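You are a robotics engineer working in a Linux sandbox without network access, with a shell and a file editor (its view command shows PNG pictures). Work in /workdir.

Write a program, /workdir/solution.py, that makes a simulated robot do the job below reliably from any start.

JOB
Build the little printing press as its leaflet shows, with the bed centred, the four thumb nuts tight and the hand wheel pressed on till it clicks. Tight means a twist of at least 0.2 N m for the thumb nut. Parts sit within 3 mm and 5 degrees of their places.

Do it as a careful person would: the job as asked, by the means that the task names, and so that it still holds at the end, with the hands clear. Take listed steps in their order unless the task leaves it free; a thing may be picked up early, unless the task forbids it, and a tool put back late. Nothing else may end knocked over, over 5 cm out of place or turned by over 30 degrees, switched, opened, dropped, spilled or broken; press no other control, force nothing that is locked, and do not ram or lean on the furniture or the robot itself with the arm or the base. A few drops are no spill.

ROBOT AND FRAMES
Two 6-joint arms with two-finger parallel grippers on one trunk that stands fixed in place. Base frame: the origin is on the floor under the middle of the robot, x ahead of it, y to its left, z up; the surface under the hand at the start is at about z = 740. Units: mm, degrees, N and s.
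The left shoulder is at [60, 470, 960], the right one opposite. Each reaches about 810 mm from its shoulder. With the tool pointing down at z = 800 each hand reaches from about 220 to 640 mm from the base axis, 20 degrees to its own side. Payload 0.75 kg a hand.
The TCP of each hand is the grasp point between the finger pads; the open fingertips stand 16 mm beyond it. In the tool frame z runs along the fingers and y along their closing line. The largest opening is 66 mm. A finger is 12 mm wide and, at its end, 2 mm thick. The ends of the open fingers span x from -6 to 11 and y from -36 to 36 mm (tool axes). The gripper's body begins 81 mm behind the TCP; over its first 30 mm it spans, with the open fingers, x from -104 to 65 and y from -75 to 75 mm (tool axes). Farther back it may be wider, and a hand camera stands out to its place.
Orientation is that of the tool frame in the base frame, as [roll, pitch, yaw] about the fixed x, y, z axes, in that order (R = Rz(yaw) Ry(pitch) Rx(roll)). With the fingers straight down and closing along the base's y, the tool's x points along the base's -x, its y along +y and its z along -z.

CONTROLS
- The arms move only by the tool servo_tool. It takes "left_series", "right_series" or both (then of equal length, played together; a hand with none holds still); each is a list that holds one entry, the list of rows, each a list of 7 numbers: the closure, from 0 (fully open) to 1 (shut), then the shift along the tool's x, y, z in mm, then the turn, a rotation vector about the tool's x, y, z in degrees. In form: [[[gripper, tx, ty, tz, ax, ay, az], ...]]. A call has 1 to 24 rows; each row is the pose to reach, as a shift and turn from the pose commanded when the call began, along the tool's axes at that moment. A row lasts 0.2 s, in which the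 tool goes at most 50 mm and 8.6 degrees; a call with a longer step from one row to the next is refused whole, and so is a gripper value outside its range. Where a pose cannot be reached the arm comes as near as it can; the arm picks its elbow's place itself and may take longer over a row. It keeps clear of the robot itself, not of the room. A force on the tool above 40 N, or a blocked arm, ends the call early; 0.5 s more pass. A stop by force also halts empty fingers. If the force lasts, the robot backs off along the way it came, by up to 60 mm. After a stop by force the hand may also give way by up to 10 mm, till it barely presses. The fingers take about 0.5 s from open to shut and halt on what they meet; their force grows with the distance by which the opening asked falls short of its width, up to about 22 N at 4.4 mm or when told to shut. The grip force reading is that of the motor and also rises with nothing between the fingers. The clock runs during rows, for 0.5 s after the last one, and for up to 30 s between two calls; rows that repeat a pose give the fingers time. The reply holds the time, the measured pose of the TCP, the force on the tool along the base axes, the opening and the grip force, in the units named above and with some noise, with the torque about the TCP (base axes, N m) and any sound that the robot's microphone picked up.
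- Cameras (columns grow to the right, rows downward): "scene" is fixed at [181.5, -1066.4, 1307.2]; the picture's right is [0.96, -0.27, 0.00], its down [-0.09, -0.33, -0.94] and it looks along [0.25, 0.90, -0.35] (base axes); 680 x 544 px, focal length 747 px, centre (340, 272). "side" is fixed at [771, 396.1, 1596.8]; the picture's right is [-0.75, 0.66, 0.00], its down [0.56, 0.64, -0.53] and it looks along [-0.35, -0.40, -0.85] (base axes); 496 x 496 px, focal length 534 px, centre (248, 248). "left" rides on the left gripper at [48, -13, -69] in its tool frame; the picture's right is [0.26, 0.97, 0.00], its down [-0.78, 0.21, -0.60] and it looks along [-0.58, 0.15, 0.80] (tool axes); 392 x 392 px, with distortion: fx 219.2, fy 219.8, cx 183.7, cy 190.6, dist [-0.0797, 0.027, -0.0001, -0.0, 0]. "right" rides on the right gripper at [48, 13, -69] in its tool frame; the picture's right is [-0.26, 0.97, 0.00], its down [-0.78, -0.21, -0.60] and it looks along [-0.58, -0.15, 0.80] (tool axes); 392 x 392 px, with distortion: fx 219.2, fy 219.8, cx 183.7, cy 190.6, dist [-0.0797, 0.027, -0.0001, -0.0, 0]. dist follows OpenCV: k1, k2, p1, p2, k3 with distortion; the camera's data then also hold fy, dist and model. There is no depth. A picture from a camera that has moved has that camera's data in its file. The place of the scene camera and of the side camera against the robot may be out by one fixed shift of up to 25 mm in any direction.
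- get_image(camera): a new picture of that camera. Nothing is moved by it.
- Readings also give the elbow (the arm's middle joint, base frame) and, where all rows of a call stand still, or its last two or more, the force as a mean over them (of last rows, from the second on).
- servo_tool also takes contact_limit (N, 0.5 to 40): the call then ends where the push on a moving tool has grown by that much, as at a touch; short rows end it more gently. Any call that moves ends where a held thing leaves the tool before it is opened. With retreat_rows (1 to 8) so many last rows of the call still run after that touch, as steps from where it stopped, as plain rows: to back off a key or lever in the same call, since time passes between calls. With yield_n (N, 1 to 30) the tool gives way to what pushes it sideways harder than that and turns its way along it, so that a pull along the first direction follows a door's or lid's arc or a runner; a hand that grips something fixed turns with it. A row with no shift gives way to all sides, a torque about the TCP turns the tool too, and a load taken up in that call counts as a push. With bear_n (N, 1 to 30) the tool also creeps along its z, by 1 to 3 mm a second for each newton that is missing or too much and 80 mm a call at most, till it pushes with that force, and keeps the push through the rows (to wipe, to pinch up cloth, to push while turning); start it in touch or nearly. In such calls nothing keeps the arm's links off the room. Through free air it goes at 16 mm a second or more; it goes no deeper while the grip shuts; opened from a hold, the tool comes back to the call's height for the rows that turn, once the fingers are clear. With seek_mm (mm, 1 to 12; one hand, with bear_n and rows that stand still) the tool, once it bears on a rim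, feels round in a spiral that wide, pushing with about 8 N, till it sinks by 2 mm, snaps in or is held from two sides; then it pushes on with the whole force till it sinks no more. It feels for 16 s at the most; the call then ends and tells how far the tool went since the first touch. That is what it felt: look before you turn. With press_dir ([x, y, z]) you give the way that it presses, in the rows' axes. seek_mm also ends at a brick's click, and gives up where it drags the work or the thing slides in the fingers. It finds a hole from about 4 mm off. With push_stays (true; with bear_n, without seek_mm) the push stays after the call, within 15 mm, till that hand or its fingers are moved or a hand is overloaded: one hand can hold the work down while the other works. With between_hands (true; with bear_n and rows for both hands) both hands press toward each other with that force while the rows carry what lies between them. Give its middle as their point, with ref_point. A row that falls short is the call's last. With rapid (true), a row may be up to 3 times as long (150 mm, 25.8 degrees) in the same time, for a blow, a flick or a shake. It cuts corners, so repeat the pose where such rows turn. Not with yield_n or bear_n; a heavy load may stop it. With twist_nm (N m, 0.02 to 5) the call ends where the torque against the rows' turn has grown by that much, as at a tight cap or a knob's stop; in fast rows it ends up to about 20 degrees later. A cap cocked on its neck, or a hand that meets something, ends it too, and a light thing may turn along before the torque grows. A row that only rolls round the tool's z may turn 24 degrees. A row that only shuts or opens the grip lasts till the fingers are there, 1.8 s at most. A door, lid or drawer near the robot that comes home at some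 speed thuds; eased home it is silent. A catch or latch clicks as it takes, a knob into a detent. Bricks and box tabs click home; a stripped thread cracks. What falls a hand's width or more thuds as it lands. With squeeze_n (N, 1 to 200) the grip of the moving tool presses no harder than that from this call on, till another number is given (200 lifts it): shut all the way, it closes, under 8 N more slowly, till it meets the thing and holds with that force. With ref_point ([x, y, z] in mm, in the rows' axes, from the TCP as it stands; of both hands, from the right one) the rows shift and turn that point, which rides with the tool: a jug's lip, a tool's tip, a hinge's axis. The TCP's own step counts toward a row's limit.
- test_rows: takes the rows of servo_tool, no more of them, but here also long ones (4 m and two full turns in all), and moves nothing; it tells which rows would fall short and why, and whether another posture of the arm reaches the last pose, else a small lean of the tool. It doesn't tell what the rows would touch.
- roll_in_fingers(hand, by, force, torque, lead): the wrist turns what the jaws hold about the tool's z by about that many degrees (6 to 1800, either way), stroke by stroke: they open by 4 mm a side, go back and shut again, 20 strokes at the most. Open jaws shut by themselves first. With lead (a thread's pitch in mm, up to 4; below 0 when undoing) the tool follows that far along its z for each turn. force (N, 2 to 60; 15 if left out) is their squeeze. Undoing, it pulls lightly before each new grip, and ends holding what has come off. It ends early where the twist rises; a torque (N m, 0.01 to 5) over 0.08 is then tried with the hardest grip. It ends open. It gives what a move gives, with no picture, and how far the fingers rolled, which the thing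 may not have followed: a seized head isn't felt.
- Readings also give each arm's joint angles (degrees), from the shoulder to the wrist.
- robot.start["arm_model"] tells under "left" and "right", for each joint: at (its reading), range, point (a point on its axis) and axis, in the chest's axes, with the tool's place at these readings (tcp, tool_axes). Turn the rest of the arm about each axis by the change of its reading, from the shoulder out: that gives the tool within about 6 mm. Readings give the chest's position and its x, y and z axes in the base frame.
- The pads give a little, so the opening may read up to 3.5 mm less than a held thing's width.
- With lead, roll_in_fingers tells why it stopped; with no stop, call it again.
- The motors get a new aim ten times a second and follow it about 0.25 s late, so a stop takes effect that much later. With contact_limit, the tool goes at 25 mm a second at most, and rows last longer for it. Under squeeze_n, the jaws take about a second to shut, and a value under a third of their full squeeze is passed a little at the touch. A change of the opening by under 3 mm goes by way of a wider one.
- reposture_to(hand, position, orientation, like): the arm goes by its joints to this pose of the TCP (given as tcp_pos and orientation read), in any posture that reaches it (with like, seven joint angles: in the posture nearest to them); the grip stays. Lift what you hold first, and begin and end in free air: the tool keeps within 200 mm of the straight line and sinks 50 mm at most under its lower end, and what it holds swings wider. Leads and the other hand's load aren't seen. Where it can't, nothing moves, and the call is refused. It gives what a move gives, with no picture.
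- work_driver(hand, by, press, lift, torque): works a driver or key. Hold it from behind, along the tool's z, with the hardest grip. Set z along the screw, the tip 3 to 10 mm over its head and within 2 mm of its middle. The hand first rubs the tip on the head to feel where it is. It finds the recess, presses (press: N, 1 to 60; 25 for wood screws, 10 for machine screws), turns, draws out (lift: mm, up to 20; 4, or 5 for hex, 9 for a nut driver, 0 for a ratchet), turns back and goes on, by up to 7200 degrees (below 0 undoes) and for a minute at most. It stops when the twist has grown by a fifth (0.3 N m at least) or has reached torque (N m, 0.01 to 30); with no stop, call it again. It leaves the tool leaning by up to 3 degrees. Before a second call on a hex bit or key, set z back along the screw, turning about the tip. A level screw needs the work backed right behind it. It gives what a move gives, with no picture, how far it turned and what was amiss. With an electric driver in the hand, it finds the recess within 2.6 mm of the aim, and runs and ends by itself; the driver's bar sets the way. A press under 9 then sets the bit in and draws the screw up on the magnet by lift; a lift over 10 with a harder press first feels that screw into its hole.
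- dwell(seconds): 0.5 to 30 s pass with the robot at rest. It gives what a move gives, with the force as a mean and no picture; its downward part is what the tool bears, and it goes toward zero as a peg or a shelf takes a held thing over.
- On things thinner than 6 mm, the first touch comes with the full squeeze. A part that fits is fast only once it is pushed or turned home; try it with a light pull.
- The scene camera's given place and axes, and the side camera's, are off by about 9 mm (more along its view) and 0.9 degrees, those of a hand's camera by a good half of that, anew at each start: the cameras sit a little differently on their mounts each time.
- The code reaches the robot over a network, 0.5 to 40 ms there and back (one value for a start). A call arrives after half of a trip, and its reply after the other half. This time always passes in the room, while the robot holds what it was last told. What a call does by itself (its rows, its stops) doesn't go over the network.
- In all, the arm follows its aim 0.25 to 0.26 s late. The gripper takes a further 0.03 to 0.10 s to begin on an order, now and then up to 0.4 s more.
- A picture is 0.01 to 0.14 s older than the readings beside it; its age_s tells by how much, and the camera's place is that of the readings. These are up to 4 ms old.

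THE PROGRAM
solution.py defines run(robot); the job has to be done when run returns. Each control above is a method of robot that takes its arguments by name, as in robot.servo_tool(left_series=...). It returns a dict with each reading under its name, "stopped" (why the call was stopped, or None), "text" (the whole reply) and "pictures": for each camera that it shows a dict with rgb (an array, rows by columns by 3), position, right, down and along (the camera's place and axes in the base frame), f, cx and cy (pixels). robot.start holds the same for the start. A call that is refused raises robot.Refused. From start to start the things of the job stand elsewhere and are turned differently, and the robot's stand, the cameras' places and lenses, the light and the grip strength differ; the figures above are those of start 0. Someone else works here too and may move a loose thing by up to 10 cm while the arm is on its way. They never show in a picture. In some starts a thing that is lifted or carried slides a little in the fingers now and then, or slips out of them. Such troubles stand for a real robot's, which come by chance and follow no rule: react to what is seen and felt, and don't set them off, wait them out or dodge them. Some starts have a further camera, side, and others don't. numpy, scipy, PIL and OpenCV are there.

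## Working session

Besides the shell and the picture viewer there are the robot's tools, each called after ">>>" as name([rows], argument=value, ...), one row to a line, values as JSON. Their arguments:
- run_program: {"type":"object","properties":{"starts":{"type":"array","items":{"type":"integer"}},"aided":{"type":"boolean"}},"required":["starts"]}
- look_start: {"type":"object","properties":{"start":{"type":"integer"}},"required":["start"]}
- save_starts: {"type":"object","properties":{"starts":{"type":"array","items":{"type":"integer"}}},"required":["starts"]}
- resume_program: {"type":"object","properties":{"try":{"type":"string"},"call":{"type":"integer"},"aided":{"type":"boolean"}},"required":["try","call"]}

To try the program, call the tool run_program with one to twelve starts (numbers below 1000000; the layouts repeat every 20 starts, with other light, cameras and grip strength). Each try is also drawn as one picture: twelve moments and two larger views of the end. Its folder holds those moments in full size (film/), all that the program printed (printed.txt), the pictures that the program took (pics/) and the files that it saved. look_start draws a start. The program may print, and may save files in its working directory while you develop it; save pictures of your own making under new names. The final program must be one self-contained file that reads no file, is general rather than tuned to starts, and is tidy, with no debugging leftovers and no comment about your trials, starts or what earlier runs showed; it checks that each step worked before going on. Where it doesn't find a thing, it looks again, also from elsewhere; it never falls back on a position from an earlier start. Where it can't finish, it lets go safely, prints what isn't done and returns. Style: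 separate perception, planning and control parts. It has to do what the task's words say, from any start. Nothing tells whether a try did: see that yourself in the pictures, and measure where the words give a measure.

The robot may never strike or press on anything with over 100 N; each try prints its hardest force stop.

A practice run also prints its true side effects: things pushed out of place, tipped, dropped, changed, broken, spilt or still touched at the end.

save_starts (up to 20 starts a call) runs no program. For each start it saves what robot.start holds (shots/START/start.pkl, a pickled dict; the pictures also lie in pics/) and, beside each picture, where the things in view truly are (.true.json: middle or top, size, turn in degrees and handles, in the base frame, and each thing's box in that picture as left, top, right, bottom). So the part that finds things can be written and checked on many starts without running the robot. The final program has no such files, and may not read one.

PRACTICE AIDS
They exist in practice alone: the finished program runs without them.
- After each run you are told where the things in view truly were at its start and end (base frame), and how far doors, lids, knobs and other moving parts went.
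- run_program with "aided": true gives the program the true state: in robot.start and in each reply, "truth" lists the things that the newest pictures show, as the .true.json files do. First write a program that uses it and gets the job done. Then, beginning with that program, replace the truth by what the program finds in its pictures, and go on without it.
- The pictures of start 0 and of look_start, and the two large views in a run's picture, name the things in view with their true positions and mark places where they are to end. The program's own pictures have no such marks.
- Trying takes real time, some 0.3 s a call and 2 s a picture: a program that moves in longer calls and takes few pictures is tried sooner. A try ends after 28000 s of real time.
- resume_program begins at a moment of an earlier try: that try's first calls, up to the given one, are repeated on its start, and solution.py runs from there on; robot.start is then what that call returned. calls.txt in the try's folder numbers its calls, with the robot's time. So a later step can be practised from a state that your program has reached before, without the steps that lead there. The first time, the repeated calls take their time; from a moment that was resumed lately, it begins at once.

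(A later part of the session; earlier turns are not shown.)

>>> run_program(starts=[60,61,62,63,64,65,66,67])

```text
start 60: the program ran to its end; ended at 1817 s after 1209 calls; force stops 0; side effects: none; picture: runs/023_start60/film.png
truly, at the start (base frame, mm): press base middle [568.0, 43.0, 801.0], turned -83.0 degrees; black saddle block middle [352.0, 134.0, 752.0], turned -99.0 degrees; white spacer block middle [348.0, 201.0, 762.0], turned -64.0 degrees; red clamp block middle [459.0, 213.0, 751.0], turned -86.0 degrees; bed rest middle [361.0, 319.0, 763.0], turned -7.0 degrees; black saddle block middle [398.0, -75.0, 752.0], turned -55.0 degrees; white spacer block middle [422.0, -149.0, 762.0], turned -91.0 degrees; red clamp block middle [464.0, -225.0, 751.0], turned -85.0 degrees; bed rest middle [527.0, -287.0, 763.0], turned -30.0 degrees; black roller middle [614.0, -150.0, 762.0], turned -180.0 degrees; silver roller middle [678.0, -170.0, 762.0], turned 180.0 degrees; press bed middle [628.0, 251.0, 746.0], turned -16.0 degrees; thumb nut middle [435.0, 73.0, 747.0], turned 68.0 degrees; thumb nut middle [533.0, 273.0, 747.0], turned 91.0 degrees; thumb nut middle [561.0, -79.0, 747.0], turned 84.0 degrees; thumb nut middle [556.0, -130.0, 747.0], turned 108.0 degrees
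truly, at the end (base frame, mm): press base middle [322.0, 47.0, 801.0], turned -101.0 degrees; black saddle block middle [333.0, 106.0, 767.0], turned -100.0 degrees; white spacer block middle [334.0, 107.0, 801.0], turned -101.0 degrees; red clamp block middle [333.0, 106.0, 835.0], turned -101.0 degrees; bed rest middle [378.0, 36.0, 778.0], turned 79.0 degrees; black saddle block middle [311.0, -11.0, 767.0], turned -101.0 degrees; white spacer block middle [311.0, -12.0, 801.0], turned -101.0 degrees; red clamp block middle [311.0, -11.0, 835.0], turned -101.0 degrees; bed rest middle [265.0, 58.0, 778.0], turned 79.0 degrees; black roller middle [322.0, 48.0, 779.0], turned -10.0 degrees; silver roller middle [319.0, 28.0, 824.0], turned 169.0 degrees; press bed middle [321.0, 46.0, 801.0], turned 79.0 degrees; thumb nut middle [306.0, 111.0, 853.0], turned 67.0 degrees; thumb nut middle [361.0, 101.0, 853.0], turned 40.0 degrees; thumb nut middle [283.0, -6.0, 853.0], turned 88.0 degrees; thumb nut middle [338.0, -17.0, 853.0], turned 105.0 degrees
.16 25.5 stopped in row 5 (right hand): the torque grew by the amount
   wring [0.11, 0.14, 0.2, 0.31, 0.33, 0.39, 0.48] None
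tight 0.48 [ 0.  -0.8 -0.2  0.  -0.2 -0. ] 1546.2
== 14 nut call 1046 clock 1546.2 real 3172
pick right wheel [ 544.1 -240.1  773.8] tilt 0 54 53.7 1559.0
peck wheel [0. 0.] [ 0.7  0.1 18.  -0.3  0.8  0.3]
   slide 12.5 None [ 1.   0.3 14.5  0.  -0.2  0.2] [-5.2, -10.3, 1.3]
   slide 10.0 2.0 [ 1.6  0.5 13.2  0.  -0.6 -0.1] [-8.5, -15.4, 2.6]
peck wheel [0. 0.] [ 0.3  0.4 17.7 -0.1  0.5  0.4]
   slide 12.5 None [ 1.2 -0.8 13.5  0.1 -0.2  0. ] [-6.5, -10.7, 1.0]
   slide 9.0 1.0 [ 2.5 -0.7 12.9  0.2 -0.8 -0.4] [-9.3, -15.7, 2.1]
peck wheel [1.3 0. ] [ 1.3  0.2 17.2 -0.1  0.3  0.2]
   slide 12.5 None [ 2.2 -0.5 13.8  0.  -0.2  0. ] [-7.0, -10.7, 0.0]
   slide 9.3 1.3 [ 2.9  0.  12.9  0.  -0.8 -0.4] [-9.4, -16.8, 2.8]
peck wheel [0.4 1.2] [ 0.9  1.8 17.1 -0.1  0.8  0.5]
   slide 12.5 None [ 0.8  1.9 13.   0.2 -0.2  0. ] [-7.6, -12.8, 1.4]
   slide 8.5 0.5 [ 2.   2.4 13.   0.2 -0.8 -0.2] [-9.9, -16.8, 2.4]
peck wheel [-1.1  0.8] [-1.5  0.4 18.3 -0.1  0.1  0.3]
   slide 12.5 None [-1.1  0.9 11.9  0.4  0.1  0. ] [-6.5, -11.9, 0.9]
   slide 7.4 -0.6 [-0.9  0.9  7.2  0.2  0.2 -0.3] [-6.9, -10.7, 1.0]
   slide 3.2 -0.8 [-0.5  0.6  3.3  0.2  0.3 -0.2] [-7.3, -11.9, 1.0]
   press 4 [-1.6 -0.5 -1.1  0.1  1.4 -1. ] [2.5, -2.7, -3.8] snap
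   press 7 [-1.5  0.4 -2.1  1.   2.6 -2.6] [-3.8, -17.7, -3.5] None
   press 10 [-2.5  0.  -9.6  3.3  5.5 -4.5] [1.6, -12.3, -5.7] None
pressed [-2.7 -0.9 -2.8  3.6  5.5 -4.5]
TROUBLE the wheel does not click home 1605.2
pick right wheel [302.4 -87.4 826.8] tilt 6 54 54.4 1617.9
   press 4 [-3.2  0.2 -2.7  4.   6.5  0.6] [3.2, -2.8, -1.9] None
   press 7 [-3.2  0.4 -3.   4.2  7.3 -0.6] [-2.0, -14.1, -1.3] None
   press 10 [-3.5  0.2 -8.1  5.4  9.6 -2.2] [2.2, -12.2, -3.0] None
   press 13 [ -7.  -11.3 -24.2   8.7  13.3  -5.1] [0.1, -13.7, -8.6] None
pressed [-4.1  1.4 -4.9  4.7 12.9 -5.6]
TROUBLE the wheel does not click home 1623.3
TROUBLE the wheel is not where it was 1629.2
TROUBLE the wheel is not where it was 1646.5
TROUBLE the wheel is not where it was 1663.3
TROUBLE the wheel is not where it was 1694.4
TROUBLE the wheel is not where it was 1711.5
TROUBLE the wheel is not where it was 1728.8
TROUBLE the wheel is not where it was 1759.6
TROUBLE the wheel is not where it was 1776.7
TROUBLE the wheel is not where it was 1793.5
TROUBLE the wheel is not where it was 1810.8
GAVE UP the wheel is not where it was

start 61: the program ran to its end; ended at 896 s after 509 calls; force stops 0; side effects: none; picture: runs/023_start61/film.png
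truly, at the start (base frame, mm): press base middle [563.0, 63.0, 801.0], turned -91.0 degrees; black saddle block middle [353.0, 65.0, 752.0], turned -72.0 degrees; white spacer block middle [408.0, 132.0, 762.0], turned -85.0 degrees; red clamp block middle [505.0, 323.0, 751.0], turned -95.0 degrees; bed rest middle [418.0, 233.0, 763.0], turned -6.0 degrees; black saddle block middle [367.0, -62.0, 752.0], turned -89.0 degrees; white spacer block middle [469.0, -133.0, 762.0], turned -105.0 degrees; red clamp block middle [387.0, -202.0, 751.0], turned -106.0 degrees; bed rest middle [481.0, -316.0, 763.0], turned -26.0 degrees; black roller middle [614.0, -150.0, 762.0], turned 180.0 degrees; silver roller middle [678.0, -171.0, 762.0], turned 180.0 degrees; press bed middle [630.0, 266.0, 746.0], turned 7.0 degrees; thumb nut middle [534.0, 192.0, 747.0], turned 95.0 degrees; thumb nut middle [552.0, 265.0, 747.0], turned 70.0 degrees; thumb nut middle [554.0, -60.0, 747.0], turned 105.0 degrees; thumb nut middle [553.0, -186.0, 747.0], turned 99.0 degrees
truly, at the end (base frame, mm): press base middle [318.0, 21.0, 801.0], turned -100.0 degrees; black saddle block middle [329.0, 80.0, 767.0], turned -101.0 degrees; white spacer block middle [328.0, 80.0, 801.0], turned -100.0 degrees; red clamp block middle [505.0, 323.0, 751.0], turned -95.0 degrees; bed rest middle [375.0, 11.0, 778.0], turned 80.0 degrees; black saddle block middle [307.0, -38.0, 767.0], turned -100.0 degrees; white spacer block middle [307.0, -37.0, 801.0], turned -100.0 degrees; red clamp block middle [387.0, -202.0, 751.0], turned -106.0 degrees; bed rest middle [261.0, 32.0, 778.0], turned 80.0 degrees; black roller middle [318.0, 22.0, 779.0], turned -10.0 degrees; silver roller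 middle [678.0, -171.0, 762.0], turned 180.0 degrees; press bed middle [315.0, 22.0, 801.0], turned 80.0 degrees; thumb nut middle [534.0, 192.0, 747.0], turned 95.0 degrees; thumb nut middle [552.0, 265.0, 747.0], turned 70.0 degrees; thumb nut middle [335.0, -280.0, 747.0], turned -94.0 degrees; thumb nut middle [553.0, -186.0, 747.0], turned 99.0 degrees
0.1] [-0.3, 1.2, 1.7]
   slide 76.1 -0.9 [-0.5 -1.  78.1  0.1 -0.  -0. ] [2.4, -4.3, 3.4]
   slide 61.5 1.1 [-0.3  0.3 61.1  0.  -0.   0.1] [1.2, -1.7, 4.7]
   slide 41.1 0.8 [-0.4  0.4 41.2  0.  -0.1  0.1] [1.9, -3.7, 4.0]
   slide 21.2 0.8 [-0.3  0.3 21.6  0.   0.1  0.1] [1.3, -0.5, 4.0]
   slide 1.6 1.2 [-0.5 -0.7  2.  -0.  -0.   0.1] [1.7, -1.9, 4.3]
   slide -2.0 1.6 [-0.1 -0.4  0.3  0.1 -0.1  0.1] [-0.9, 1.5, 9.2]
seated spacer [-0.2 -0.4  0.2 -0.1 -0.   0.1] [100.   77.4  66. ] 451.8
== 5 spacer call 296 clock 451.8 real 728
pick right spacer [ 469.2 -144.1  762.3] tilt 0 20 19.5 464.0
peck spacer [-0.1  0.1] [ 0.  -0.5 87.4  0.3  0.   0.1]
   slide 81.5 None [ 0.5  0.7 81.   0.   0.1  0.1] [0.3, 2.2, 4.3]
   slide 76.5 -0.5 [ 0.3  0.3 77.2  0.   0.1 -0.1] [1.5, 2.0, 4.5]
   slide 61.5 0.2 [ 0.1 -0.3 61.3  0.1  0.2 -0. ] [1.0, 2.9, 4.2]
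   slide 41.3 -0.0 [ 0.8 -0.5 42.1  0.1  0.2 -0.1] [2.2, 3.5, 3.7]
   slide 22.1 0.8 [ 0.7 -0.1 23.   0.1  0.3 -0.1] [2.0, 3.2, 3.3]
   slide 3.0 1.7 [ 0.6 -0.1  2.8  0.2  0.1 -0.1] [1.2, 1.5, 4.3]
   slide -1.2 1.5 [-0.2  0.   0.6  0.2  0.2 -0. ] [1.7, 1.7, 8.2]
   slide -3.4 3.3 [-0.4  0.6  0.1  0.3  0.4 -0. ] [1.5, 1.3, 14.3]
seated spacer [-0.3  0.1  0.2 -0.3 -0.  -0.2] [100.   54.6  62.1] 487.0
== 6 spacer call 322 clock 487.0 real 787
pick left bed [632.6 254.  745.2] tilt 16 58 57.8 502.5
TROUBLE the base is not where it was 520.3
pick left bed [335.1 234.4 745.2] tilt 0 58 57.3 555.6
peck bed [0. 0.] [-0.1 -0.2  8.7 -0.1 -0.2 -0.2]
   slide 4.5 None [-1.   0.5  4.   0.   0.2 -0.1] [-1.6, 2.8, 2.1]
   slide -0.5 -0.5 [-1.6 -0.7 -1.7 -0.3  0.5 -0.1] [-2.6, 5.9, 4.8]
seated bed [-0.3 -1.2 -0.8 -0.2  0.3 -0.1] [100.   66.1  76.4] 574.0
== 7 bed call 381 clock 574.0 real 936
TROUBLE the silver roller is not where it was 589.0
 line 1454, in look
    return self.scene.observe(hand, self.rig.robot.get_image(camera=hand)["pictures"][hand], doubted)
           ~~~~~~~~~~~~~~~~~~^^^^^^^^^^^^^^^^^^^^^^^^^^^^^^^^^^^^^^^^^^^^^^^^^^^^^^^^^^^^^^^^^^^^^^^^
  File "solution.py", line 2086, in observe
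    return _observe(self, hand, picture, doubted)
  File "solution.py", line 770, in observe
    self.forget_play(hand)
    ~~~~~~~~~~~~~~~~^^^^^^
  File "solution.py", line 784, in forget_play
    kept = np.exp(-np.linalg.norm(self.linkages[hand].angles - self.looked[hand]) / 25)
                                  ~~~~~~~~~~~~~~~~~~~~~~~~~~~^~~~~~~~~~~~~~~~~~~
TypeError: unsupported operand type(s) for -: 'NoneType' and 'float'

start 62: the program ran to its end; ended at 929 s after 705 calls; force stops 0; side effects: none; picture: runs/023_start62/film.png
truly, at the start (base frame, mm): press base middle [560.0, 57.0, 801.0], turned -82.0 degrees; black saddle block middle [445.0, 231.0, 752.0], turned -84.0 degrees; white spacer block middle [410.0, 116.0, 762.0], turned -102.0 degrees; red clamp block middle [477.0, 339.0, 751.0], turned -119.0 degrees; bed rest middle [368.0, 354.0, 763.0], turned 17.0 degrees; black saddle block middle [358.0, 55.0, 752.0], turned -74.0 degrees; white spacer block middle [447.0, -156.0, 762.0], turned -96.0 degrees; red clamp block middle [447.0, -99.0, 751.0], turned -103.0 degrees; bed rest middle [515.0, -274.0, 763.0], turned -21.0 degrees; black roller middle [614.0, -150.0, 762.0], turned 180.0 degrees; silver roller middle [678.0, -171.0, 762.0], turned 180.0 degrees; press bed middle [658.0, 262.0, 746.0], turned -4.0 degrees; thumb nut middle [567.0, 191.0, 747.0], turned 126.0 degrees; thumb nut middle [584.0, 266.0, 747.0], turned 58.0 degrees; thumb nut middle [434.0, 30.0, 747.0], turned 68.0 degrees; thumb nut middle [553.0, -104.0, 747.0], turned 94.0 degrees
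truly, at the end (base frame, mm): press base middle [319.0, 12.0, 801.0], turned -101.0 degrees; black saddle block middle [329.0, 71.0, 767.0], turned -101.0 degrees; white spacer block middle [281.0, 235.0, 762.0], turned -141.0 degrees; red clamp block middle [477.0, 339.0, 751.0], turned -119.0 degrees; bed rest middle [375.0, 1.0, 778.0], turned 79.0 degrees; black saddle block middle [308.0, -47.0, 767.0], turned -101.0 degrees; white spacer block middle [447.0, -156.0, 762.0], turned -96.0 degrees; red clamp block middle [355.0, -317.0, 751.0], turned -61.0 degrees; bed rest middle [262.0, 23.0, 778.0], turned 80.0 degrees; black roller middle [318.0, 13.0, 779.0], turned -10.0 degrees; silver roller middle [678.0, -171.0, 762.0], turned 180.0 degrees; press bed middle [658.0, 262.0, 746.0], turned -4.0 degrees; thumb nut middle [567.0, 191.0, 747.0], turned 126.0 degrees; thumb nut middle [584.0, 266.0, 747.0], turned 58.0 degrees; thumb nut middle [249.0, -153.0, 747.0], turned -142.0 degrees; thumb nut middle [553.0, -104.0, 747.0], turned 94.0 degrees
7  0.1  0.4 -0.1] [-1.5, 1.1, 9.0]
   slide 8.2 3.5 [-4.9  0.7 12.5  0.2  1.2 -0. ] [2.4, 5.9, 13.3]
peck rest [0. 0.] [-0.2 -0.2 12.6  0.2  0.2  0.1]
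   slide 8.5 None [ 0.3  0.1  8.5  0.1 -0.2  0.2] [-7.2, -15.9, 1.4]
   slide 4.0 0.0 [-0.   0.5  4.8 -0.2  0.1  0.1] [-0.5, 0.8, 4.8]
   slide -1 0.8 [-0.2  0.5  3.7  0.1  0.1  0.1] [0.1, -2.2, 12.3]
   slide -0.8 0.8 [0.2 0.1 3.1 0.  0.  0.1] [2.1, 3.2, 13.6]
seated rest [-0.1 -0.5  5.2  0.2  1.5  0.4] [ 96.6  42.7 100. ] 802.4
TROUBLE the rest does not sit at its place 802.4
pick right rest [255.8  20.8 783.1] tilt 1 20 19.0 814.9
peck rest [0. 0.] [ 1.  -0.5 12.2 -0.1 -0.4  0.1]
   slide 8.5 None [ 0.9 -0.4  6.9 -0.1 -0.5  0. ] [-2.5, -5.7, 3.3]
   slide 2.4 -1.0 [ 0.2  0.   5.4 -0.  -0.3  0. ] [-1.2, -2.4, 4.5]
   slide 0.9 -1.0 [ 0.1 -0.1  4.5  0.1 -0.2  0. ] [-0.7, -2.5, 10.7]
   slide -0.0 -1.0 [ 0.4  0.2  4.4  0.1 -0.1  0.1] [-0.6, -3.4, 9.3]
   slide -0.1 -1.0 [ 0.5  0.2  4.2 -0.  -0.   0.1] [-0.2, 2.0, 11.6]
   slide -0.3 -1.0 [ 0.3  0.3  4.3 -0.1 -0.2  0. ] [-0.8, -1.4, 13.4]
   slide -0.2 -1.0 [ 0.3 -0.1  4.3 -0.  -0.4 -0.1] [-0.6, 0.3, 12.5]
   slide -0.2 -1.0 [ 0.2 -0.1  4.1  0.1 -0.1 -0.1] [-2.9, -9.0, 10.4]
   slide -0.4 -1.0 [ 0.5 -0.1  4.1 -0.1  0.1  0.1] [-4.7, -11.7, 10.8]
   slide -0.4 -1.0 [ 0.3 -0.   4.1  0.1  0.1  0. ] [-1.0, 0.3, 12.7]
   slide -0.4 -1.0 [-0.  -0.2  4.  -0.  -0.   0.3] [-0.6, 1.5, 12.8]
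   slide -0.5 -1.0 [ 0.3  0.3  4.4 -0.  -0.3  0. ] [-7.3, -14.8, 12.8]
   slide -0.1 -1.0 [-0.2  0.1  4.3 -0.  -0.7  0.1] [-0.2, -2.2, 13.6]
TROUBLE the rest sticks on its way in 854.9
pick right rest [ 322.8 -214.5  763.2] tilt 1 20 19.2 886.5
peck rest [0. 0.] [-0.2  0.1 14.8  0.3 -0.   0.2]
   slide 8.5 None [-0.1  0.1 13.3 -0.1 -0.  -0.1] [-5.4, -10.5, 9.8]
   slide 8.8 3.5 [-1.1 -0.  12.5  0.1  0.1 -0.1] [-1.9, -1.5, 12.2]
peck rest [0. 0.] [-0.5  0.4 12.3  0.3  0.8  0. ]
   slide 8.5 None [-1.  -0.2 11.  -0.1  0.2 -0. ] [-5.5, -15.0, 5.7]
   slide 6.5 2.5 [-2.3  0.1 10.9  0.   0.5 -0. ] [-1.9, -4.0, 13.3]
peck rest [1.3 0. ] [ 0.7 -1.4 14.  -0.8  0.3 -0.1]
   slide 8.5 None [ 1.2  0.2 10.1 -0.2 -0.  -0. ] [-1.7, -6.9, 4.7]
   slide 5.6 1.6 [ 0.7  0.2  4.7 -0.2  0.1 -0. ] [-0.4, 1.4, 4.3]
   slide -1 0.7 [ 0.5  0.2  1.1 -0.2  0.1 -0. ] [1.3, 1.5, 7.7]
   slide -2.9 2.8 [ 0.   0.2  0.9 -0.1  0.2 -0.2] [-0.7, -3.5, 13.0]
seated rest [ 0.2 -0.3  4.6  0.   0.5  0.5] [100.   42.9 100. ] 922.5
TROUBLE the rest does not sit at its place 922.5
GAVE UP the rest does not sit at its place

start 63: the program ran to its end; ended at 105 s after 50 calls; force stops 0; side effects: none; picture: runs/023_start63/film.png
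truly, at the start (base frame, mm): press base middle [554.0, 59.0, 801.0], turned -79.0 degrees; black saddle block middle [379.0, 181.0, 752.0], turned -81.0 degrees; white spacer block middle [424.0, 236.0, 762.0], turned -92.0 degrees; red clamp block middle [376.0, 316.0, 751.0], turned -93.0 degrees; bed rest middle [403.0, 384.0, 763.0], turned -39.0 degrees; black saddle block middle [376.0, -54.0, 752.0], turned -73.0 degrees; white spacer block middle [436.0, -154.0, 762.0], turned -74.0 degrees; red clamp block middle [452.0, -210.0, 751.0], turned -93.0 degrees; bed rest middle [538.0, -305.0, 763.0], turned -19.0 degrees; black roller middle [614.0, -150.0, 762.0], turned 180.0 degrees; silver roller middle [678.0, -171.0, 762.0], turned 180.0 degrees; press bed middle [643.0, 281.0, 746.0], turned -15.0 degrees; thumb nut middle [556.0, 197.0, 747.0], turned 61.0 degrees; thumb nut middle [531.0, 247.0, 747.0], turned 99.0 degrees; thumb nut middle [564.0, -66.0, 747.0], turned 87.0 degrees; thumb nut middle [528.0, -158.0, 747.0], turned 88.0 degrees
truly, at the end (base frame, mm): press base middle [320.0, 15.0, 801.0], turned -99.0 degrees; black saddle block middle [379.0, 181.0, 752.0], turned -81.0 degrees; white spacer block middle [424.0, 236.0, 762.0], turned -92.0 degrees; red clamp block middle [376.0, 316.0, 751.0], turned -93.0 degrees; bed rest middle [403.0, 384.0, 763.0], turned -39.0 degrees; black saddle block middle [300.0, -105.0, 752.0], turned -32.0 degrees; white spacer block middle [436.0, -154.0, 762.0], turned -74.0 degrees; red clamp block middle [452.0, -210.0, 751.0], turned -93.0 degrees; bed rest middle [538.0, -305.0, 763.0], turned -19.0 degrees; black roller middle [614.0, -150.0, 762.0], turned 180.0 degrees; silver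 roller middle [678.0, -171.0, 762.0], turned 180.0 degrees; press bed middle [643.0, 281.0, 746.0], turned -15.0 degrees; thumb nut middle [556.0, 197.0, 747.0], turned 61.0 degrees; thumb nut middle [531.0, 247.0, 747.0], turned 99.0 degrees; thumb nut middle [564.0, -66.0, 747.0], turned 87.0 degrees; thumb nut middle [528.0, -158.0, 747.0], turned 88.0 degrees
== survey call 26 clock 55.1 real 131
stud 7.7
stud 7.6
drag None [445.5  34.8 739.9] -91.64386736643641 [449.6  34.2 740. ] -89.47822233466876 [421.   96.3 800. ] [422.1 -28.5 801. ] [7.7, 7.8]
drag None [341.1  16.  740. ] -103.36955558366718 [347.6  16.7 740. ] -97.0930801494871 [327.7  83.3 800.5] [312.  -43.  801.6] [7.7, 7.7]
drag None [305.  10. 740.] -108.0 [315.6  10.6 740. ] -98.80353126264863 [297.7  77.8 800.9] [278.2 -48.1 801.9] [7.7, 7.7]
== base call 50 clock 105.0 real 216
TROUBLE the fingers cannot get at the saddle 105.0
TROUBLE the fingers cannot get at the saddle 105.0
TROUBLE the fingers cannot get at the saddle 105.0
TROUBLE the fingers cannot get at the saddle 105.0
TROUBLE the fingers cannot get at the saddle 105.0
TROUBLE the fingers cannot get at the saddle 105.0
TROUBLE the fingers cannot get at the saddle 105.0
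TROUBLE the fingers cannot get at the saddle 105.0
TROUBLE the fingers cannot get at the saddle 105.0
TROUBLE the fingers cannot get at the saddle 105.0
TROUBLE the fingers cannot get at the saddle 105.0
TROUBLE the fingers cannot get at the saddle 105.0
GAVE UP the fingers cannot get at the saddle

start 64: the program ran to its end; ended at 2006 s after 1282 calls; force stops 1, the hardest at 43 N; side effects: none; picture: runs/023_start64/film.png
truly, at the start (base frame, mm): press base middle [541.0, 38.0, 801.0], turned -95.0 degrees; black saddle block middle [462.0, 208.0, 752.0], turned -100.0 degrees; white spacer block middle [357.0, 148.0, 762.0], turned -54.0 degrees; red clamp block middle [406.0, 294.0, 751.0], turned -89.0 degrees; bed rest middle [479.0, 250.0, 763.0], turned 0.0 degrees; black saddle block middle [387.0, -13.0, 752.0], turned -117.0 degrees; white spacer block middle [354.0, -133.0, 762.0], turned -74.0 degrees; red clamp block middle [415.0, -198.0, 751.0], turned -109.0 degrees; bed rest middle [503.0, -304.0, 763.0], turned -26.0 degrees; black roller middle [614.0, -150.0, 762.0], turned 180.0 degrees; silver roller middle [678.0, -171.0, 762.0], turned 180.0 degrees; press bed middle [645.0, 226.0, 746.0], turned 12.0 degrees; thumb nut middle [561.0, 178.0, 747.0], turned 89.0 degrees; thumb nut middle [557.0, 291.0, 747.0], turned 110.0 degrees; thumb nut middle [484.0, -127.0, 747.0], turned 85.0 degrees; thumb nut middle [556.0, -95.0, 747.0], turned 60.0 degrees
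truly, at the end (base frame, mm): press base middle [308.0, 20.0, 801.0], turned -102.0 degrees; black saddle block middle [321.0, 79.0, 767.0], turned -102.0 degrees; white spacer block middle [320.0, 79.0, 801.0], turned -102.0 degrees; red clamp block middle [321.0, 78.0, 835.0], turned -102.0 degrees; bed rest middle [365.0, 7.0, 778.0], turned 78.0 degrees; black saddle block middle [297.0, -39.0, 767.0], turned -102.0 degrees; white spacer block middle [296.0, -39.0, 801.0], turned -102.0 degrees; red clamp block middle [296.0, -39.0, 835.0], turned -102.0 degrees; bed rest middle [252.0, 31.0, 778.0], turned 78.0 degrees; black roller middle [308.0, 19.0, 779.0], turned -12.0 degrees; silver roller middle [305.0, -1.0, 824.0], turned -12.0 degrees; press bed middle [307.0, 20.0, 801.0], turned 78.0 degrees; thumb nut middle [348.0, 73.0, 853.0], turned 53.0 degrees; thumb nut middle [293.0, 84.0, 853.0], turned 56.0 degrees; thumb nut middle [323.0, -45.0, 853.0], turned 80.0 degrees; thumb nut middle [268.0, -33.0, 853.0], turned -81.0 degrees
35, 0.23, 0.2, 0.17] None
tight 0.35 [ 0.1 -0.5  1.2  0.1 -0.2 -0. ] 1615.7
== 14 nut call 1106 clock 1615.7 real 3098
pick right wheel [ 560.  -226.9  773.1] tilt 5 54 53.6 1629.7
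peck wheel [0. 0.] [-0.1  0.1 17.1 -0.2  0.4  0.1]
   slide 12.5 None [-0.2  1.  14.1  0.  -0.1  0.3] [-7.6, -12.0, 1.9]
   slide 9.6 1.6 [-0.3  1.1 13.2  0.3 -0.8 -0. ] [-9.4, -18.3, 5.2]
peck wheel [0. 0.] [ 0.2 -0.3 17.7 -0.2  0.4 -0.2]
   slide 12.5 None [-0.1 -0.2 13.6 -0.  -0.  -0. ] [-5.8, -10.3, 0.3]
   slide 9.1 1.1 [-0.1  0.7 12.7  0.1 -0.8 -0.1] [-8.9, -16.5, 5.6]
peck wheel [1.3 0. ] [ 1.2 -0.3 17.5 -0.3  0.4  0.1]
   slide 12.5 None [ 0.9  1.  13.5 -0.3 -0.2 -0.3] [-7.1, -12.1, 0.8]
   slide 9.0 1.0 [ 2.7  2.1 13.8 -0.1 -1.  -0.4] [-8.7, -17.7, 3.0]
peck wheel [0.4 1.2] [ 0.7  0.6 17.6 -0.   0.4 -0.1]
   slide 12.5 None [ 0.7  2.  13.7  0.2 -0.1  0.1] [-6.9, -11.5, 0.7]
   slide 9.2 1.2 [ 2.   2.4 13.4  0.3 -1.  -0.2] [-9.4, -17.9, 5.0]
peck wheel [-1.1  0.8] [-0.7  0.1 17.7  0.2  0.1  0.3]
   slide 12.5 None [-1.5  0.4 10.8 -0.2  0.2  0.2] [-6.5, -10.5, 0.7]
   slide 6.3 -1.0 [-1.4 -0.7  5.5 -0.   0.3 -0.2] [-7.0, -10.5, 0.4]
   slide 1.5 -1.0 [-1.9 -0.2  1.5  0.   0.3  0. ] [-6.5, -10.5, 0.8]
   press 4 [-2.2  0.5 -0.7  0.2  1.1 -0.5] [3.0, -1.4, -5.0] snap
   press 7 [-2.5  0.9 -1.2  0.6  1.9 -1.9] [-1.6, -13.3, -2.5] None
   press 10 [ -3.   -5.1 -10.1   2.3   4.3  -3.9] [-4.3, -16.8, -7.2] None
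pressed [-2.7  0.9 -2.   0.1  4.3 -4.2]
TROUBLE the wheel does not click home 1675.1
pick right wheel [295.8 -85.3 825.8] tilt 2 54 53.7 1687.6
   press 4 [-2.6  1.  -0.5 -0.   1.3  1.7] [-2.5, -9.2, -5.9] None
   press 7 [-2.7  1.4 -1.7  0.7  2.   0.9] [3.3, -5.4, -1.9] None
   press 10 [-2.9  0.5 -6.3  2.   3.5 -0.1] [-0.2, -12.6, -3.3] None
TROUBLE a part slipped out of the fingers 1692.3
DROPPED wheel [300.  -59.6 837.1]
TROUBLE the wheel is not where it was 1718.8
TROUBLE the wheel is not where it was 1757.2
TROUBLE the wheel is not where it was 1785.3
TROUBLE the wheel is not where it was 1818.6
TROUBLE the right arm was stopped on its way: stopped in row 19 (right hand): the force on the tool passed its limit at 43 N (the readings are from after the stop); the commanded pose is now the measured one 1866.6
TROUBLE the wheel is not where it was 1873.0
TROUBLE the wheel is not where it was 1903.2
TROUBLE the wheel is not where it was 1953.0
TROUBLE the wheel is not where it was 1978.0
TROUBLE the wheel is not where it was 1996.7
GAVE UP the wheel is not where it was

start 65: the program ran to its end; ended at 2702 s after 1810 calls; force stops 1, the hardest at 51 N; side effects: none; picture: runs/023_start65/film.png
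truly, at the start (base frame, mm): press base middle [552.0, 51.0, 801.0], turned -75.0 degrees; black saddle block middle [375.0, 70.0, 752.0], turned -88.0 degrees; white spacer block middle [440.0, 254.0, 762.0], turned -82.0 degrees; red clamp block middle [459.0, 309.0, 751.0], turned -84.0 degrees; bed rest middle [426.0, 368.0, 763.0], turned 16.0 degrees; black saddle block middle [397.0, -78.0, 752.0], turned -89.0 degrees; white spacer block middle [391.0, -142.0, 762.0], turned -100.0 degrees; red clamp block middle [434.0, -240.0, 751.0], turned -89.0 degrees; bed rest middle [582.0, -308.0, 763.0], turned -27.0 degrees; black roller middle [614.0, -150.0, 762.0], turned 180.0 degrees; silver roller middle [678.0, -171.0, 762.0], turned 180.0 degrees; press bed middle [614.0, 315.0, 746.0], turned -3.0 degrees; thumb nut middle [536.0, 180.0, 747.0], turned 91.0 degrees; thumb nut middle [543.0, 253.0, 747.0], turned 103.0 degrees; thumb nut middle [545.0, -79.0, 747.0], turned 77.0 degrees; thumb nut middle [485.0, -153.0, 747.0], turned 102.0 degrees
truly, at the end (base frame, mm): press base middle [318.0, 18.0, 801.0], turned -96.0 degrees; black saddle block middle [324.0, 77.0, 767.0], turned -96.0 degrees; white spacer block middle [324.0, 77.0, 801.0], turned -96.0 degrees; red clamp block middle [324.0, 77.0, 835.0], turned -96.0 degrees; bed rest middle [376.0, 11.0, 778.0], turned 84.0 degrees; black saddle block middle [312.0, -42.0, 767.0], turned -96.0 degrees; white spacer block middle [312.0, -42.0, 801.0], turned -96.0 degrees; red clamp block middle [312.0, -42.0, 835.0], turned -96.0 degrees; bed rest middle [260.0, 23.0, 778.0], turned 84.0 degrees; black roller middle [318.0, 18.0, 779.0], turned -6.0 degrees; silver roller middle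 [316.0, -2.0, 824.0], turned 174.0 degrees; press bed middle [318.0, 17.0, 801.0], turned 84.0 degrees; thumb nut middle [296.0, 80.0, 853.0], turned 37.0 degrees; thumb nut middle [352.0, 74.0, 853.0], turned 57.0 degrees; thumb nut middle [284.0, -39.0, 853.0], turned 81.0 degrees; thumb nut middle [340.0, -45.0, 853.0], turned 105.0 degrees
.2  1.9] 0.04 25.1 
   stroke -166 46 [-0.6 -0.2  1. ] -0.16 25.3 stopped in row 5 (left hand): the torque grew by the amount 
   wring [0.21, 0.31, 0.28, 0.23, 0.23, 0.31, 0.42] None
tight 0.42 [-0.6 -0.2  2.1 -0.2  1.  -0. ] 1881.9
== 12 nut call 1336 clock 1881.9 real 3381
pick right nut [ 486.5 -155.9  747.5] tilt 0 26 25.4 1896.6
peck nut [-0.3  0.3] [-0.5  0.8 20.  -0.1  0.1 -0. ]
   slide 14.5 None [-1.  -0.1 12.9  0.2  0.   0. ] [1.4, 1.6, 4.8]
   slide 8.9 -1.0 [-1.   0.4  8.5  0.  -0.2 -0.1] [2.0, 1.1, 5.2]
seated nut [-0.5  0.1  8.9  0.1  0.2 -0. ] [ 92.7  79.5 100. ] 1912.7
   stroke -166 164 [-0.5  0.1  7.7] 0.02 25.6 
   stroke -167 164 [-0.4  0.1  6.6] 0.06 25.7 
   stroke -169 164 [-0.4  0.1  5.4] 0.07 25.5 
   stroke -169 164 [-0.4  0.1  4.2] 0.05 25.1 
   stroke -165 164 [-0.4  0.2  3.1] 0.05 25.2 
   stroke -171 164 [-0.4  0.2  1.9] 0.03 25.0 
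   stroke -174 40 [-0.4  0.2  1.2] -0.24 25.3 stopped in row 6 (right hand): the torque grew by the amount
   wring [0.22, 0.32, 0.43] None
tight 0.43 [-0.7  0.3  1.2  0.4  0.2 -0. ] 2022.8
== 13 nut call 1423 clock 2022.8 real 3684
pick right nut [546.3 -81.7 747.3] tilt 17 26 25.7 2035.2
pick right nut [ 349.3 -216.1  747. ] tilt 0 26 25.6 2053.7
peck nut [-0.6  0.3] [ 0.3 -0.2 20.1 -0.2 -0.1  0. ]
   slide 14.5 None [ 1.2 -0.4 17.3  0.1 -0.2 -0.4] [3.2, 5.5, 13.9]
   slide 12.8 2.8 [ 1.1 -0.2 16.8  0.1 -0.2 -0.4] [-4.3, -9.1, 15.3]
peck nut [-0.6  0.3] [-0.9  0.7 18.   0.6 -0.1  0.1]
   slide 14.5 None [-1.3  0.1 14.9  0.3  0.3 -0.1] [1.4, 3.7, 4.6]
   slide 10.4 0.4 [-1.3  0.3 11.1  0.3  0.3 -0.2] [1.9, 4.6, 5.1]
   slide 7.1 1.1 [-1.4  0.8  8.5  0.3  0.3 -0.2] [2.2, 5.0, 10.0]
seated nut [-0.3  0.3  9.3  0.1  0.2 -0. ] [ 96.9  82.1 100. ] 2079.9
   stroke -166 163 [-0.3  0.3  8.2] 0.03 25.8 
   stroke -168 163 [-0.1 -0.   6.5] 0.07 25.8 
   stroke -170 163 [ 0.  -0.2  5.2] 0.03 26.0 
   stroke -173 163 [ 0.1 -0.4  3.5] 0.12 25.3 
   stroke -172 163 [ 0.2 -0.6  2.2] 0.04 25.6 
   stroke -166 163 [ 0.3 -0.7  1.1] 0.11 25.1 
   stroke -166 89 [ 0.3 -0.8 -0. ] -0.55 23.2 stopped in row 12 (right hand): the torque grew by the amoun
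   wring [-0.05, 0.12, 0.2, 0.27, 0.43] None
tight 0.43 [ 0.3 -0.8 -0.   0.   0.1 -0. ] 2202.8
== 14 nut call 1535 clock 2202.8 real 4082
pick right wheel [ 553.8 -233.1  773.7] tilt 0 54 20.4 2215.2
TROUBLE the fingers did not close on the wheel 2215.2
TROUBLE a wheel is not to be found 2458.6
TROUBLE a wheel is not to be found 2697.8
GAVE UP a wheel is not to be found

start 66: the program ran to its end; ended at 1182 s after 665 calls; force stops 0; side effects: none; picture: runs/023_start66/film.png
truly, at the start (base frame, mm): press base middle [561.0, 49.0, 801.0], turned -96.0 degrees; black saddle block middle [417.0, 79.0, 752.0], turned -76.0 degrees; white spacer block middle [318.0, 146.0, 762.0], turned -91.0 degrees; red clamp block middle [353.0, 256.0, 751.0], turned -117.0 degrees; bed rest middle [338.0, 321.0, 763.0], turned 4.0 degrees; black saddle block middle [424.0, -81.0, 752.0], turned -100.0 degrees; white spacer block middle [317.0, -29.0, 762.0], turned -50.0 degrees; red clamp block middle [373.0, -180.0, 751.0], turned -118.0 degrees; bed rest middle [499.0, -291.0, 763.0], turned 3.0 degrees; black roller middle [614.0, -150.0, 762.0], turned -180.0 degrees; silver roller middle [678.0, -170.0, 762.0], turned 180.0 degrees; press bed middle [637.0, 289.0, 746.0], turned -18.0 degrees; thumb nut middle [537.0, 194.0, 747.0], turned 85.0 degrees; thumb nut middle [465.0, 240.0, 747.0], turned 72.0 degrees; thumb nut middle [538.0, -96.0, 747.0], turned 109.0 degrees; thumb nut middle [452.0, -159.0, 747.0], turned 96.0 degrees
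truly, at the end (base frame, mm): press base middle [316.0, 11.0, 801.0], turned -100.0 degrees; black saddle block middle [326.0, 70.0, 767.0], turned -100.0 degrees; white spacer block middle [326.0, 70.0, 801.0], turned -100.0 degrees; red clamp block middle [353.0, 256.0, 751.0], turned -117.0 degrees; bed rest middle [373.0, 1.0, 778.0], turned 80.0 degrees; black saddle block middle [307.0, -48.0, 767.0], turned -100.0 degrees; white spacer block middle [307.0, -48.0, 801.0], turned -100.0 degrees; red clamp block middle [373.0, -180.0, 751.0], turned -118.0 degrees; bed rest middle [260.0, 21.0, 778.0], turned 80.0 degrees; black roller middle [316.0, 12.0, 779.0], turned -9.0 degrees; silver roller middle [678.0, -170.0, 762.0], turned 180.0 degrees; press bed middle [315.0, 11.0, 801.0], turned -100.0 degrees; thumb nut middle [537.0, 194.0, 747.0], turned 85.0 degrees; thumb nut middle [465.0, 240.0, 747.0], turned 72.0 degrees; thumb nut middle [538.0, -96.0, 747.0], turned 109.0 degrees; thumb nut middle [452.0, -159.0, 747.0], turned 96.0 degrees
8, -1.6, 3.9]
   slide 3.7 0.9 [ 0.6  0.1  2.9  0.  -0.1  0.1] [0.5, -1.4, 4.4]
   slide -1.1 0.1 [ 0.7  0.1  2.1 -0.  -0.1 -0.1] [1.9, -1.7, 9.2]
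seated spacer [ 0.6 -1.9  2.2 -1.4  2.   1.7] [70.3 62.9 78.6] 431.4
TROUBLE the spacer does not sit at its place 431.4
pick left spacer [328.6  70.6 803.2] tilt 1 20 19.5 441.8
peck spacer [0.3 0. ] [ 0.2 -0.2 86.2 -0.2  0.3  0.1]
   slide 81.5 None [ 0.5  0.2 81.1  0.   0.2 -0.2] [-2.0, 2.4, 0.8]
   slide 76.6 -0.4 [ 0.8  0.3 76.9 -0.1  0.2 -0.3] [0.2, -0.7, 3.6]
   slide 61.5 -0.1 [ 0.9  0.7 68.   0.1 -0.1 -0.2] [1.7, -2.3, 16.8]
   slide 63.5 -0.1 [-0.1 -0.1 62.7 -0.1 -0.   0.2] [-1.0, 1.2, 4.0]
   slide 42.7 -0.8 [ 0.3  0.4 43.5  0.3  0.2 -0.3] [1.1, 0.1, 3.1]
   slide 23.5 -0.0 [ 0.4  0.2 24.2  0.1  0.2 -0.2] [0.0, -1.3, 3.6]
   slide 4.2 0.6 [ 0.2  0.1  3.4 -0.1  0.2 -0.2] [0.2, -0.3, 5.6]
   slide -1 -0.2 [ 0.2  0.1  2.4 -0.1  0.2 -0.2] [-4.3, 7.9, 10.4]
seated spacer [ 0.1 -0.7  0.8 -0.2  0.1  0. ] [91.9 58.9 76.4] 465.3
== 5 spacer call 317 clock 465.3 real 793
pick right spacer [ 258.6 -230.5  762.8] tilt 1 20 19.6 478.1
peck spacer [ 0.3 -0. ] [-0.1 -0.7 86.2 -0.5  0.1  0. ]
   slide 81.5 None [ 1.2 -0.5 81.3  0.2  0.2  0. ] [0.9, 1.4, 3.6]
   slide 76.8 -0.2 [ 0.5 -0.3 76.1 -0.1 -0.1  0. ] [-7.6, -12.0, -1.0]
   slide 61.5 -0.9 [ 0.1 -0.3 67.  -0.   0.4 -0.4] [3.4, 6.2, 12.5]
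   slide 62.5 -0.9 [ 0.4  0.1 62.7 -0.1 -0.2 -0.1] [1.8, 1.1, 3.3]
   slide 42.7 -0.8 [-0.2  1.  44.2 -0.1 -0.2  0. ] [0.8, 2.0, 3.3]
   slide 24.2 0.8 [ 0.1  0.9 24.2  0.1  0.1 -0.1] [0.0, 1.0, 4.7]
   slide 4.2 0.7 [ 0.8  0.4  3.7  0.1  0.2 -0.2] [0.9, 1.9, 4.3]
   slide -1 0.2 [-0.3  0.6 -0.1  0.2  0.3 -0.1] [-7.6, -13.4, 3.9]
seated spacer [-0.3  0.4 -0.   0.   0.3 -0.2] [89.  56.2 63.8] 505.4
== 6 spacer call 347 clock 505.4 real 869
press bed [644.1 290.8 752.3] [9.7, -1.4, 12.6]
drawn bed [574.  310.9 753.2] [14.4, -4.9, -2.3]
pick left bed [580.1 306.6 745.3] tilt 0 58 57.7 534.1
peck bed [0. 0.] [-0.   0.8 10.4  0.4  0.1  0.3]
   slide 4.5 None [-1.3  1.7  6.1  0.2 -0.2 -0.2] [1.1, -0.8, 2.2]
   slide 1.6 1.6 [ 1.  -1.6  0.9 -0.  -0.1 -0.1] [-7.9, 12.7, 0.9]
   slide -3.1 0.9 [ 1.1  0.7 -0.4  0.2 -0.3 -0. ] [-8.2, 11.7, 3.2]
seated bed [ 0.5 -0.7 -0.2 -0.1 -0.1  0. ] [98.8 68.3 75.7] 556.3
== 7 bed call 380 clock 556.3 real 955
TROUBLE the silver roller is not where it was 566.5
TROUBLE a silver roller is not to be found 872.6
TROUBLE a silver roller is not to be found 1177.7
GAVE UP a silver roller is not to be found

start 67: the program ran to its end; ended at 3633 s after 2088 calls; force stops 0; side effects: none; picture: runs/023_start67/film.png
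truly, at the start (base frame, mm): press base middle [544.0, 55.0, 801.0], turned -92.0 degrees; black saddle block middle [366.0, 67.0, 752.0], turned -100.0 degrees; white spacer block middle [409.0, 255.0, 762.0], turned -91.0 degrees; red clamp block middle [335.0, 162.0, 751.0], turned -121.0 degrees; bed rest middle [347.0, 370.0, 763.0], turned 17.0 degrees; black saddle block middle [491.0, -72.0, 752.0], turned -66.0 degrees; white spacer block middle [347.0, -15.0, 762.0], turned -62.0 degrees; red clamp block middle [391.0, -83.0, 751.0], turned -75.0 degrees; bed rest middle [390.0, -254.0, 763.0], turned -29.0 degrees; black roller middle [614.0, -150.0, 762.0], turned 180.0 degrees; silver roller middle [678.0, -171.0, 762.0], turned 180.0 degrees; press bed middle [648.0, 274.0, 746.0], turned 19.0 degrees; thumb nut middle [540.0, 168.0, 747.0], turned 90.0 degrees; thumb nut middle [552.0, 268.0, 747.0], turned 108.0 degrees; thumb nut middle [563.0, -63.0, 747.0], turned 91.0 degrees; thumb nut middle [516.0, -148.0, 747.0], turned 107.0 degrees
truly, at the end (base frame, mm): press base middle [307.0, 17.0, 801.0], turned -104.0 degrees; black saddle block middle [322.0, 76.0, 767.0], turned -104.0 degrees; white spacer block middle [321.0, 75.0, 801.0], turned -104.0 degrees; red clamp block middle [322.0, 75.0, 835.0], turned -104.0 degrees; bed rest middle [364.0, 3.0, 778.0], turned 77.0 degrees; black saddle block middle [294.0, -41.0, 767.0], turned -103.0 degrees; white spacer block middle [293.0, -42.0, 801.0], turned -104.0 degrees; red clamp block middle [294.0, -41.0, 835.0], turned -104.0 degrees; bed rest middle [251.0, 30.0, 778.0], turned 77.0 degrees; black roller middle [307.0, 18.0, 779.0], turned -13.0 degrees; silver roller middle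 [303.0, -3.0, 824.0], turned 166.0 degrees; press bed middle [306.0, 17.0, 801.0], turned 77.0 degrees; thumb nut middle [294.0, 82.0, 853.0], turned 2.0 degrees; thumb nut middle [349.0, 69.0, 853.0], turned 55.0 degrees; thumb nut middle [320.0, -48.0, 853.0], turned -110.0 degrees; thumb nut middle [266.0, -35.0, 853.0], turned 124.0 degrees
1 -0.6 -0.1] [-7.5, -15.4, 5.5]
peck wheel [1.3 0. ] [ 1.3  0.6 18.2  0.2  0.3 -0.1]
   slide 12.5 None [ 1.8  0.  13.6  0.2 -0.2  0.1] [-5.5, -11.1, 0.4]
   slide 9.1 1.1 [ 2.4  0.6 13.5 -0.1 -0.9 -0.1] [-9.7, -16.7, 2.9]
peck wheel [0.4 1.2] [ 0.5  1.5 18.6 -0.2  0.3  0.2]
   slide 12.5 None [-0.   0.9 12.5  0.5 -0.1 -0.3] [-5.9, -11.0, 2.8]
   slide 8.0 -0.0 [-0.   1.4 12.2 -0.2 -0.7  0. ] [-9.7, -16.5, 6.6]
peck wheel [-1.1  0.8] [-1.4  0.3 16.4  0.1  0.4  0.2]
   slide 12.5 None [-0.5 -0.1 12.3 -0.1 -0.1 -0. ] [-6.7, -11.6, 1.6]
   slide 7.8 -0.2 [-0.3  0.5  8.2  0.   0.   0. ] [-5.3, -10.2, 1.3]
   slide 4 0.2 [-0.6  0.7  4.3 -0.   0.   0. ] [-4.9, -10.5, 1.9]
   press 4 [-1.3 -0.3 -0.5  0.1  1.  -0.4] [-0.7, -4.3, -7.0] snap
   press 7 [-0.6  0.7 -2.1  1.2  2.1 -1.4] [5.0, -4.6, -2.9] None
TROUBLE a part slipped out of the fingers 1957.7
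DROPPED wheel [290.9 -72.7 834.9]
TROUBLE a wheel is not to be found 2333.6
TROUBLE the wheel is not where it was 2366.8
TROUBLE the wheel is not where it was 2432.6
TROUBLE the wheel is not where it was 2647.8
TROUBLE the wheel is not where it was 2830.8
TROUBLE the wheel is not where it was 2981.8
TROUBLE the wheel is not where it was 3028.1
TROUBLE the wheel is not where it was 3246.8
TROUBLE the wheel is not where it was 3452.7
TROUBLE the wheel is not where it was 3523.8
pick right wheel [294.1 -99.8 824.4] tilt 4 54 54.7 3580.7
peck wheel [0. 0.] [ 0.8  0.1 19.2 -0.   1.3  0.4]
   slide 12.5 None [ 2.2 -1.1 14.5 -0.4 -0.5 -0. ] [-4.8, -7.7, 0.7]
   slide 10.0 2.0 [ 4.6 -1.7 11.7 -0.1 -0.5 -0.2] [-7.1, -11.0, 2.7]
   slide 7.2 3.5 [ 8.6 -1.3 11.7  0.2 -1.1 -0.5] [-7.3, -16.3, 3.1]
peck wheel [0. 0.] [ 1.2  0.2 17.6  0.1  0.8  0.1]
   slide 12.5 None [ 1.4 -1.2 12.3 -0.1 -0.2  0.1] [-5.7, -8.2, 0.3]
   slide 7.8 -0.2 [ 2.  -0.1 10.1  0.1 -0.4 -0. ] [-7.1, -12.6, 3.7]
peck wheel [1.3 0. ] [ 1.7 -0.4 17.3 -0.3  0.5 -0.1]
   slide 12.5 None [ 1.2  0.5 12.4 -0.1 -0.2 -0.1] [-5.7, -8.9, 0.3]
   slide 7.9 -0.1 [ 1.4  1.4  6.5 -0.1 -0.2 -0.1] [-5.2, -7.9, 1.1]
   slide 2.5 -1.0 [ 0.9  1.5  3.1 -0.1 -0.2 -0.1] [-5.2, -9.0, 0.9]
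   press 4 [-0.5  0.1 -1.3  0.5  0.7 -0.6] [1.0, 0.0, -11.0] None
   press 7 [-1.5 -0.2 -3.1  0.4  1.5 -0.8] [-0.1, -9.4, -3.3] snap
   press 10 [-3.4 -1.  -8.5  1.1  3.  -1.4] [-1.5, -13.2, -8.1] None
   press 13 [ -6.7  -6.3 -18.1   3.    5.4  -2.8] [0.2, -11.2, -7.9] None
pressed [-3.5  0.3 -2.6  0.1  5.  -3. ]
TROUBLE the wheel does not click home 3625.3
GAVE UP the wheel does not click home
```

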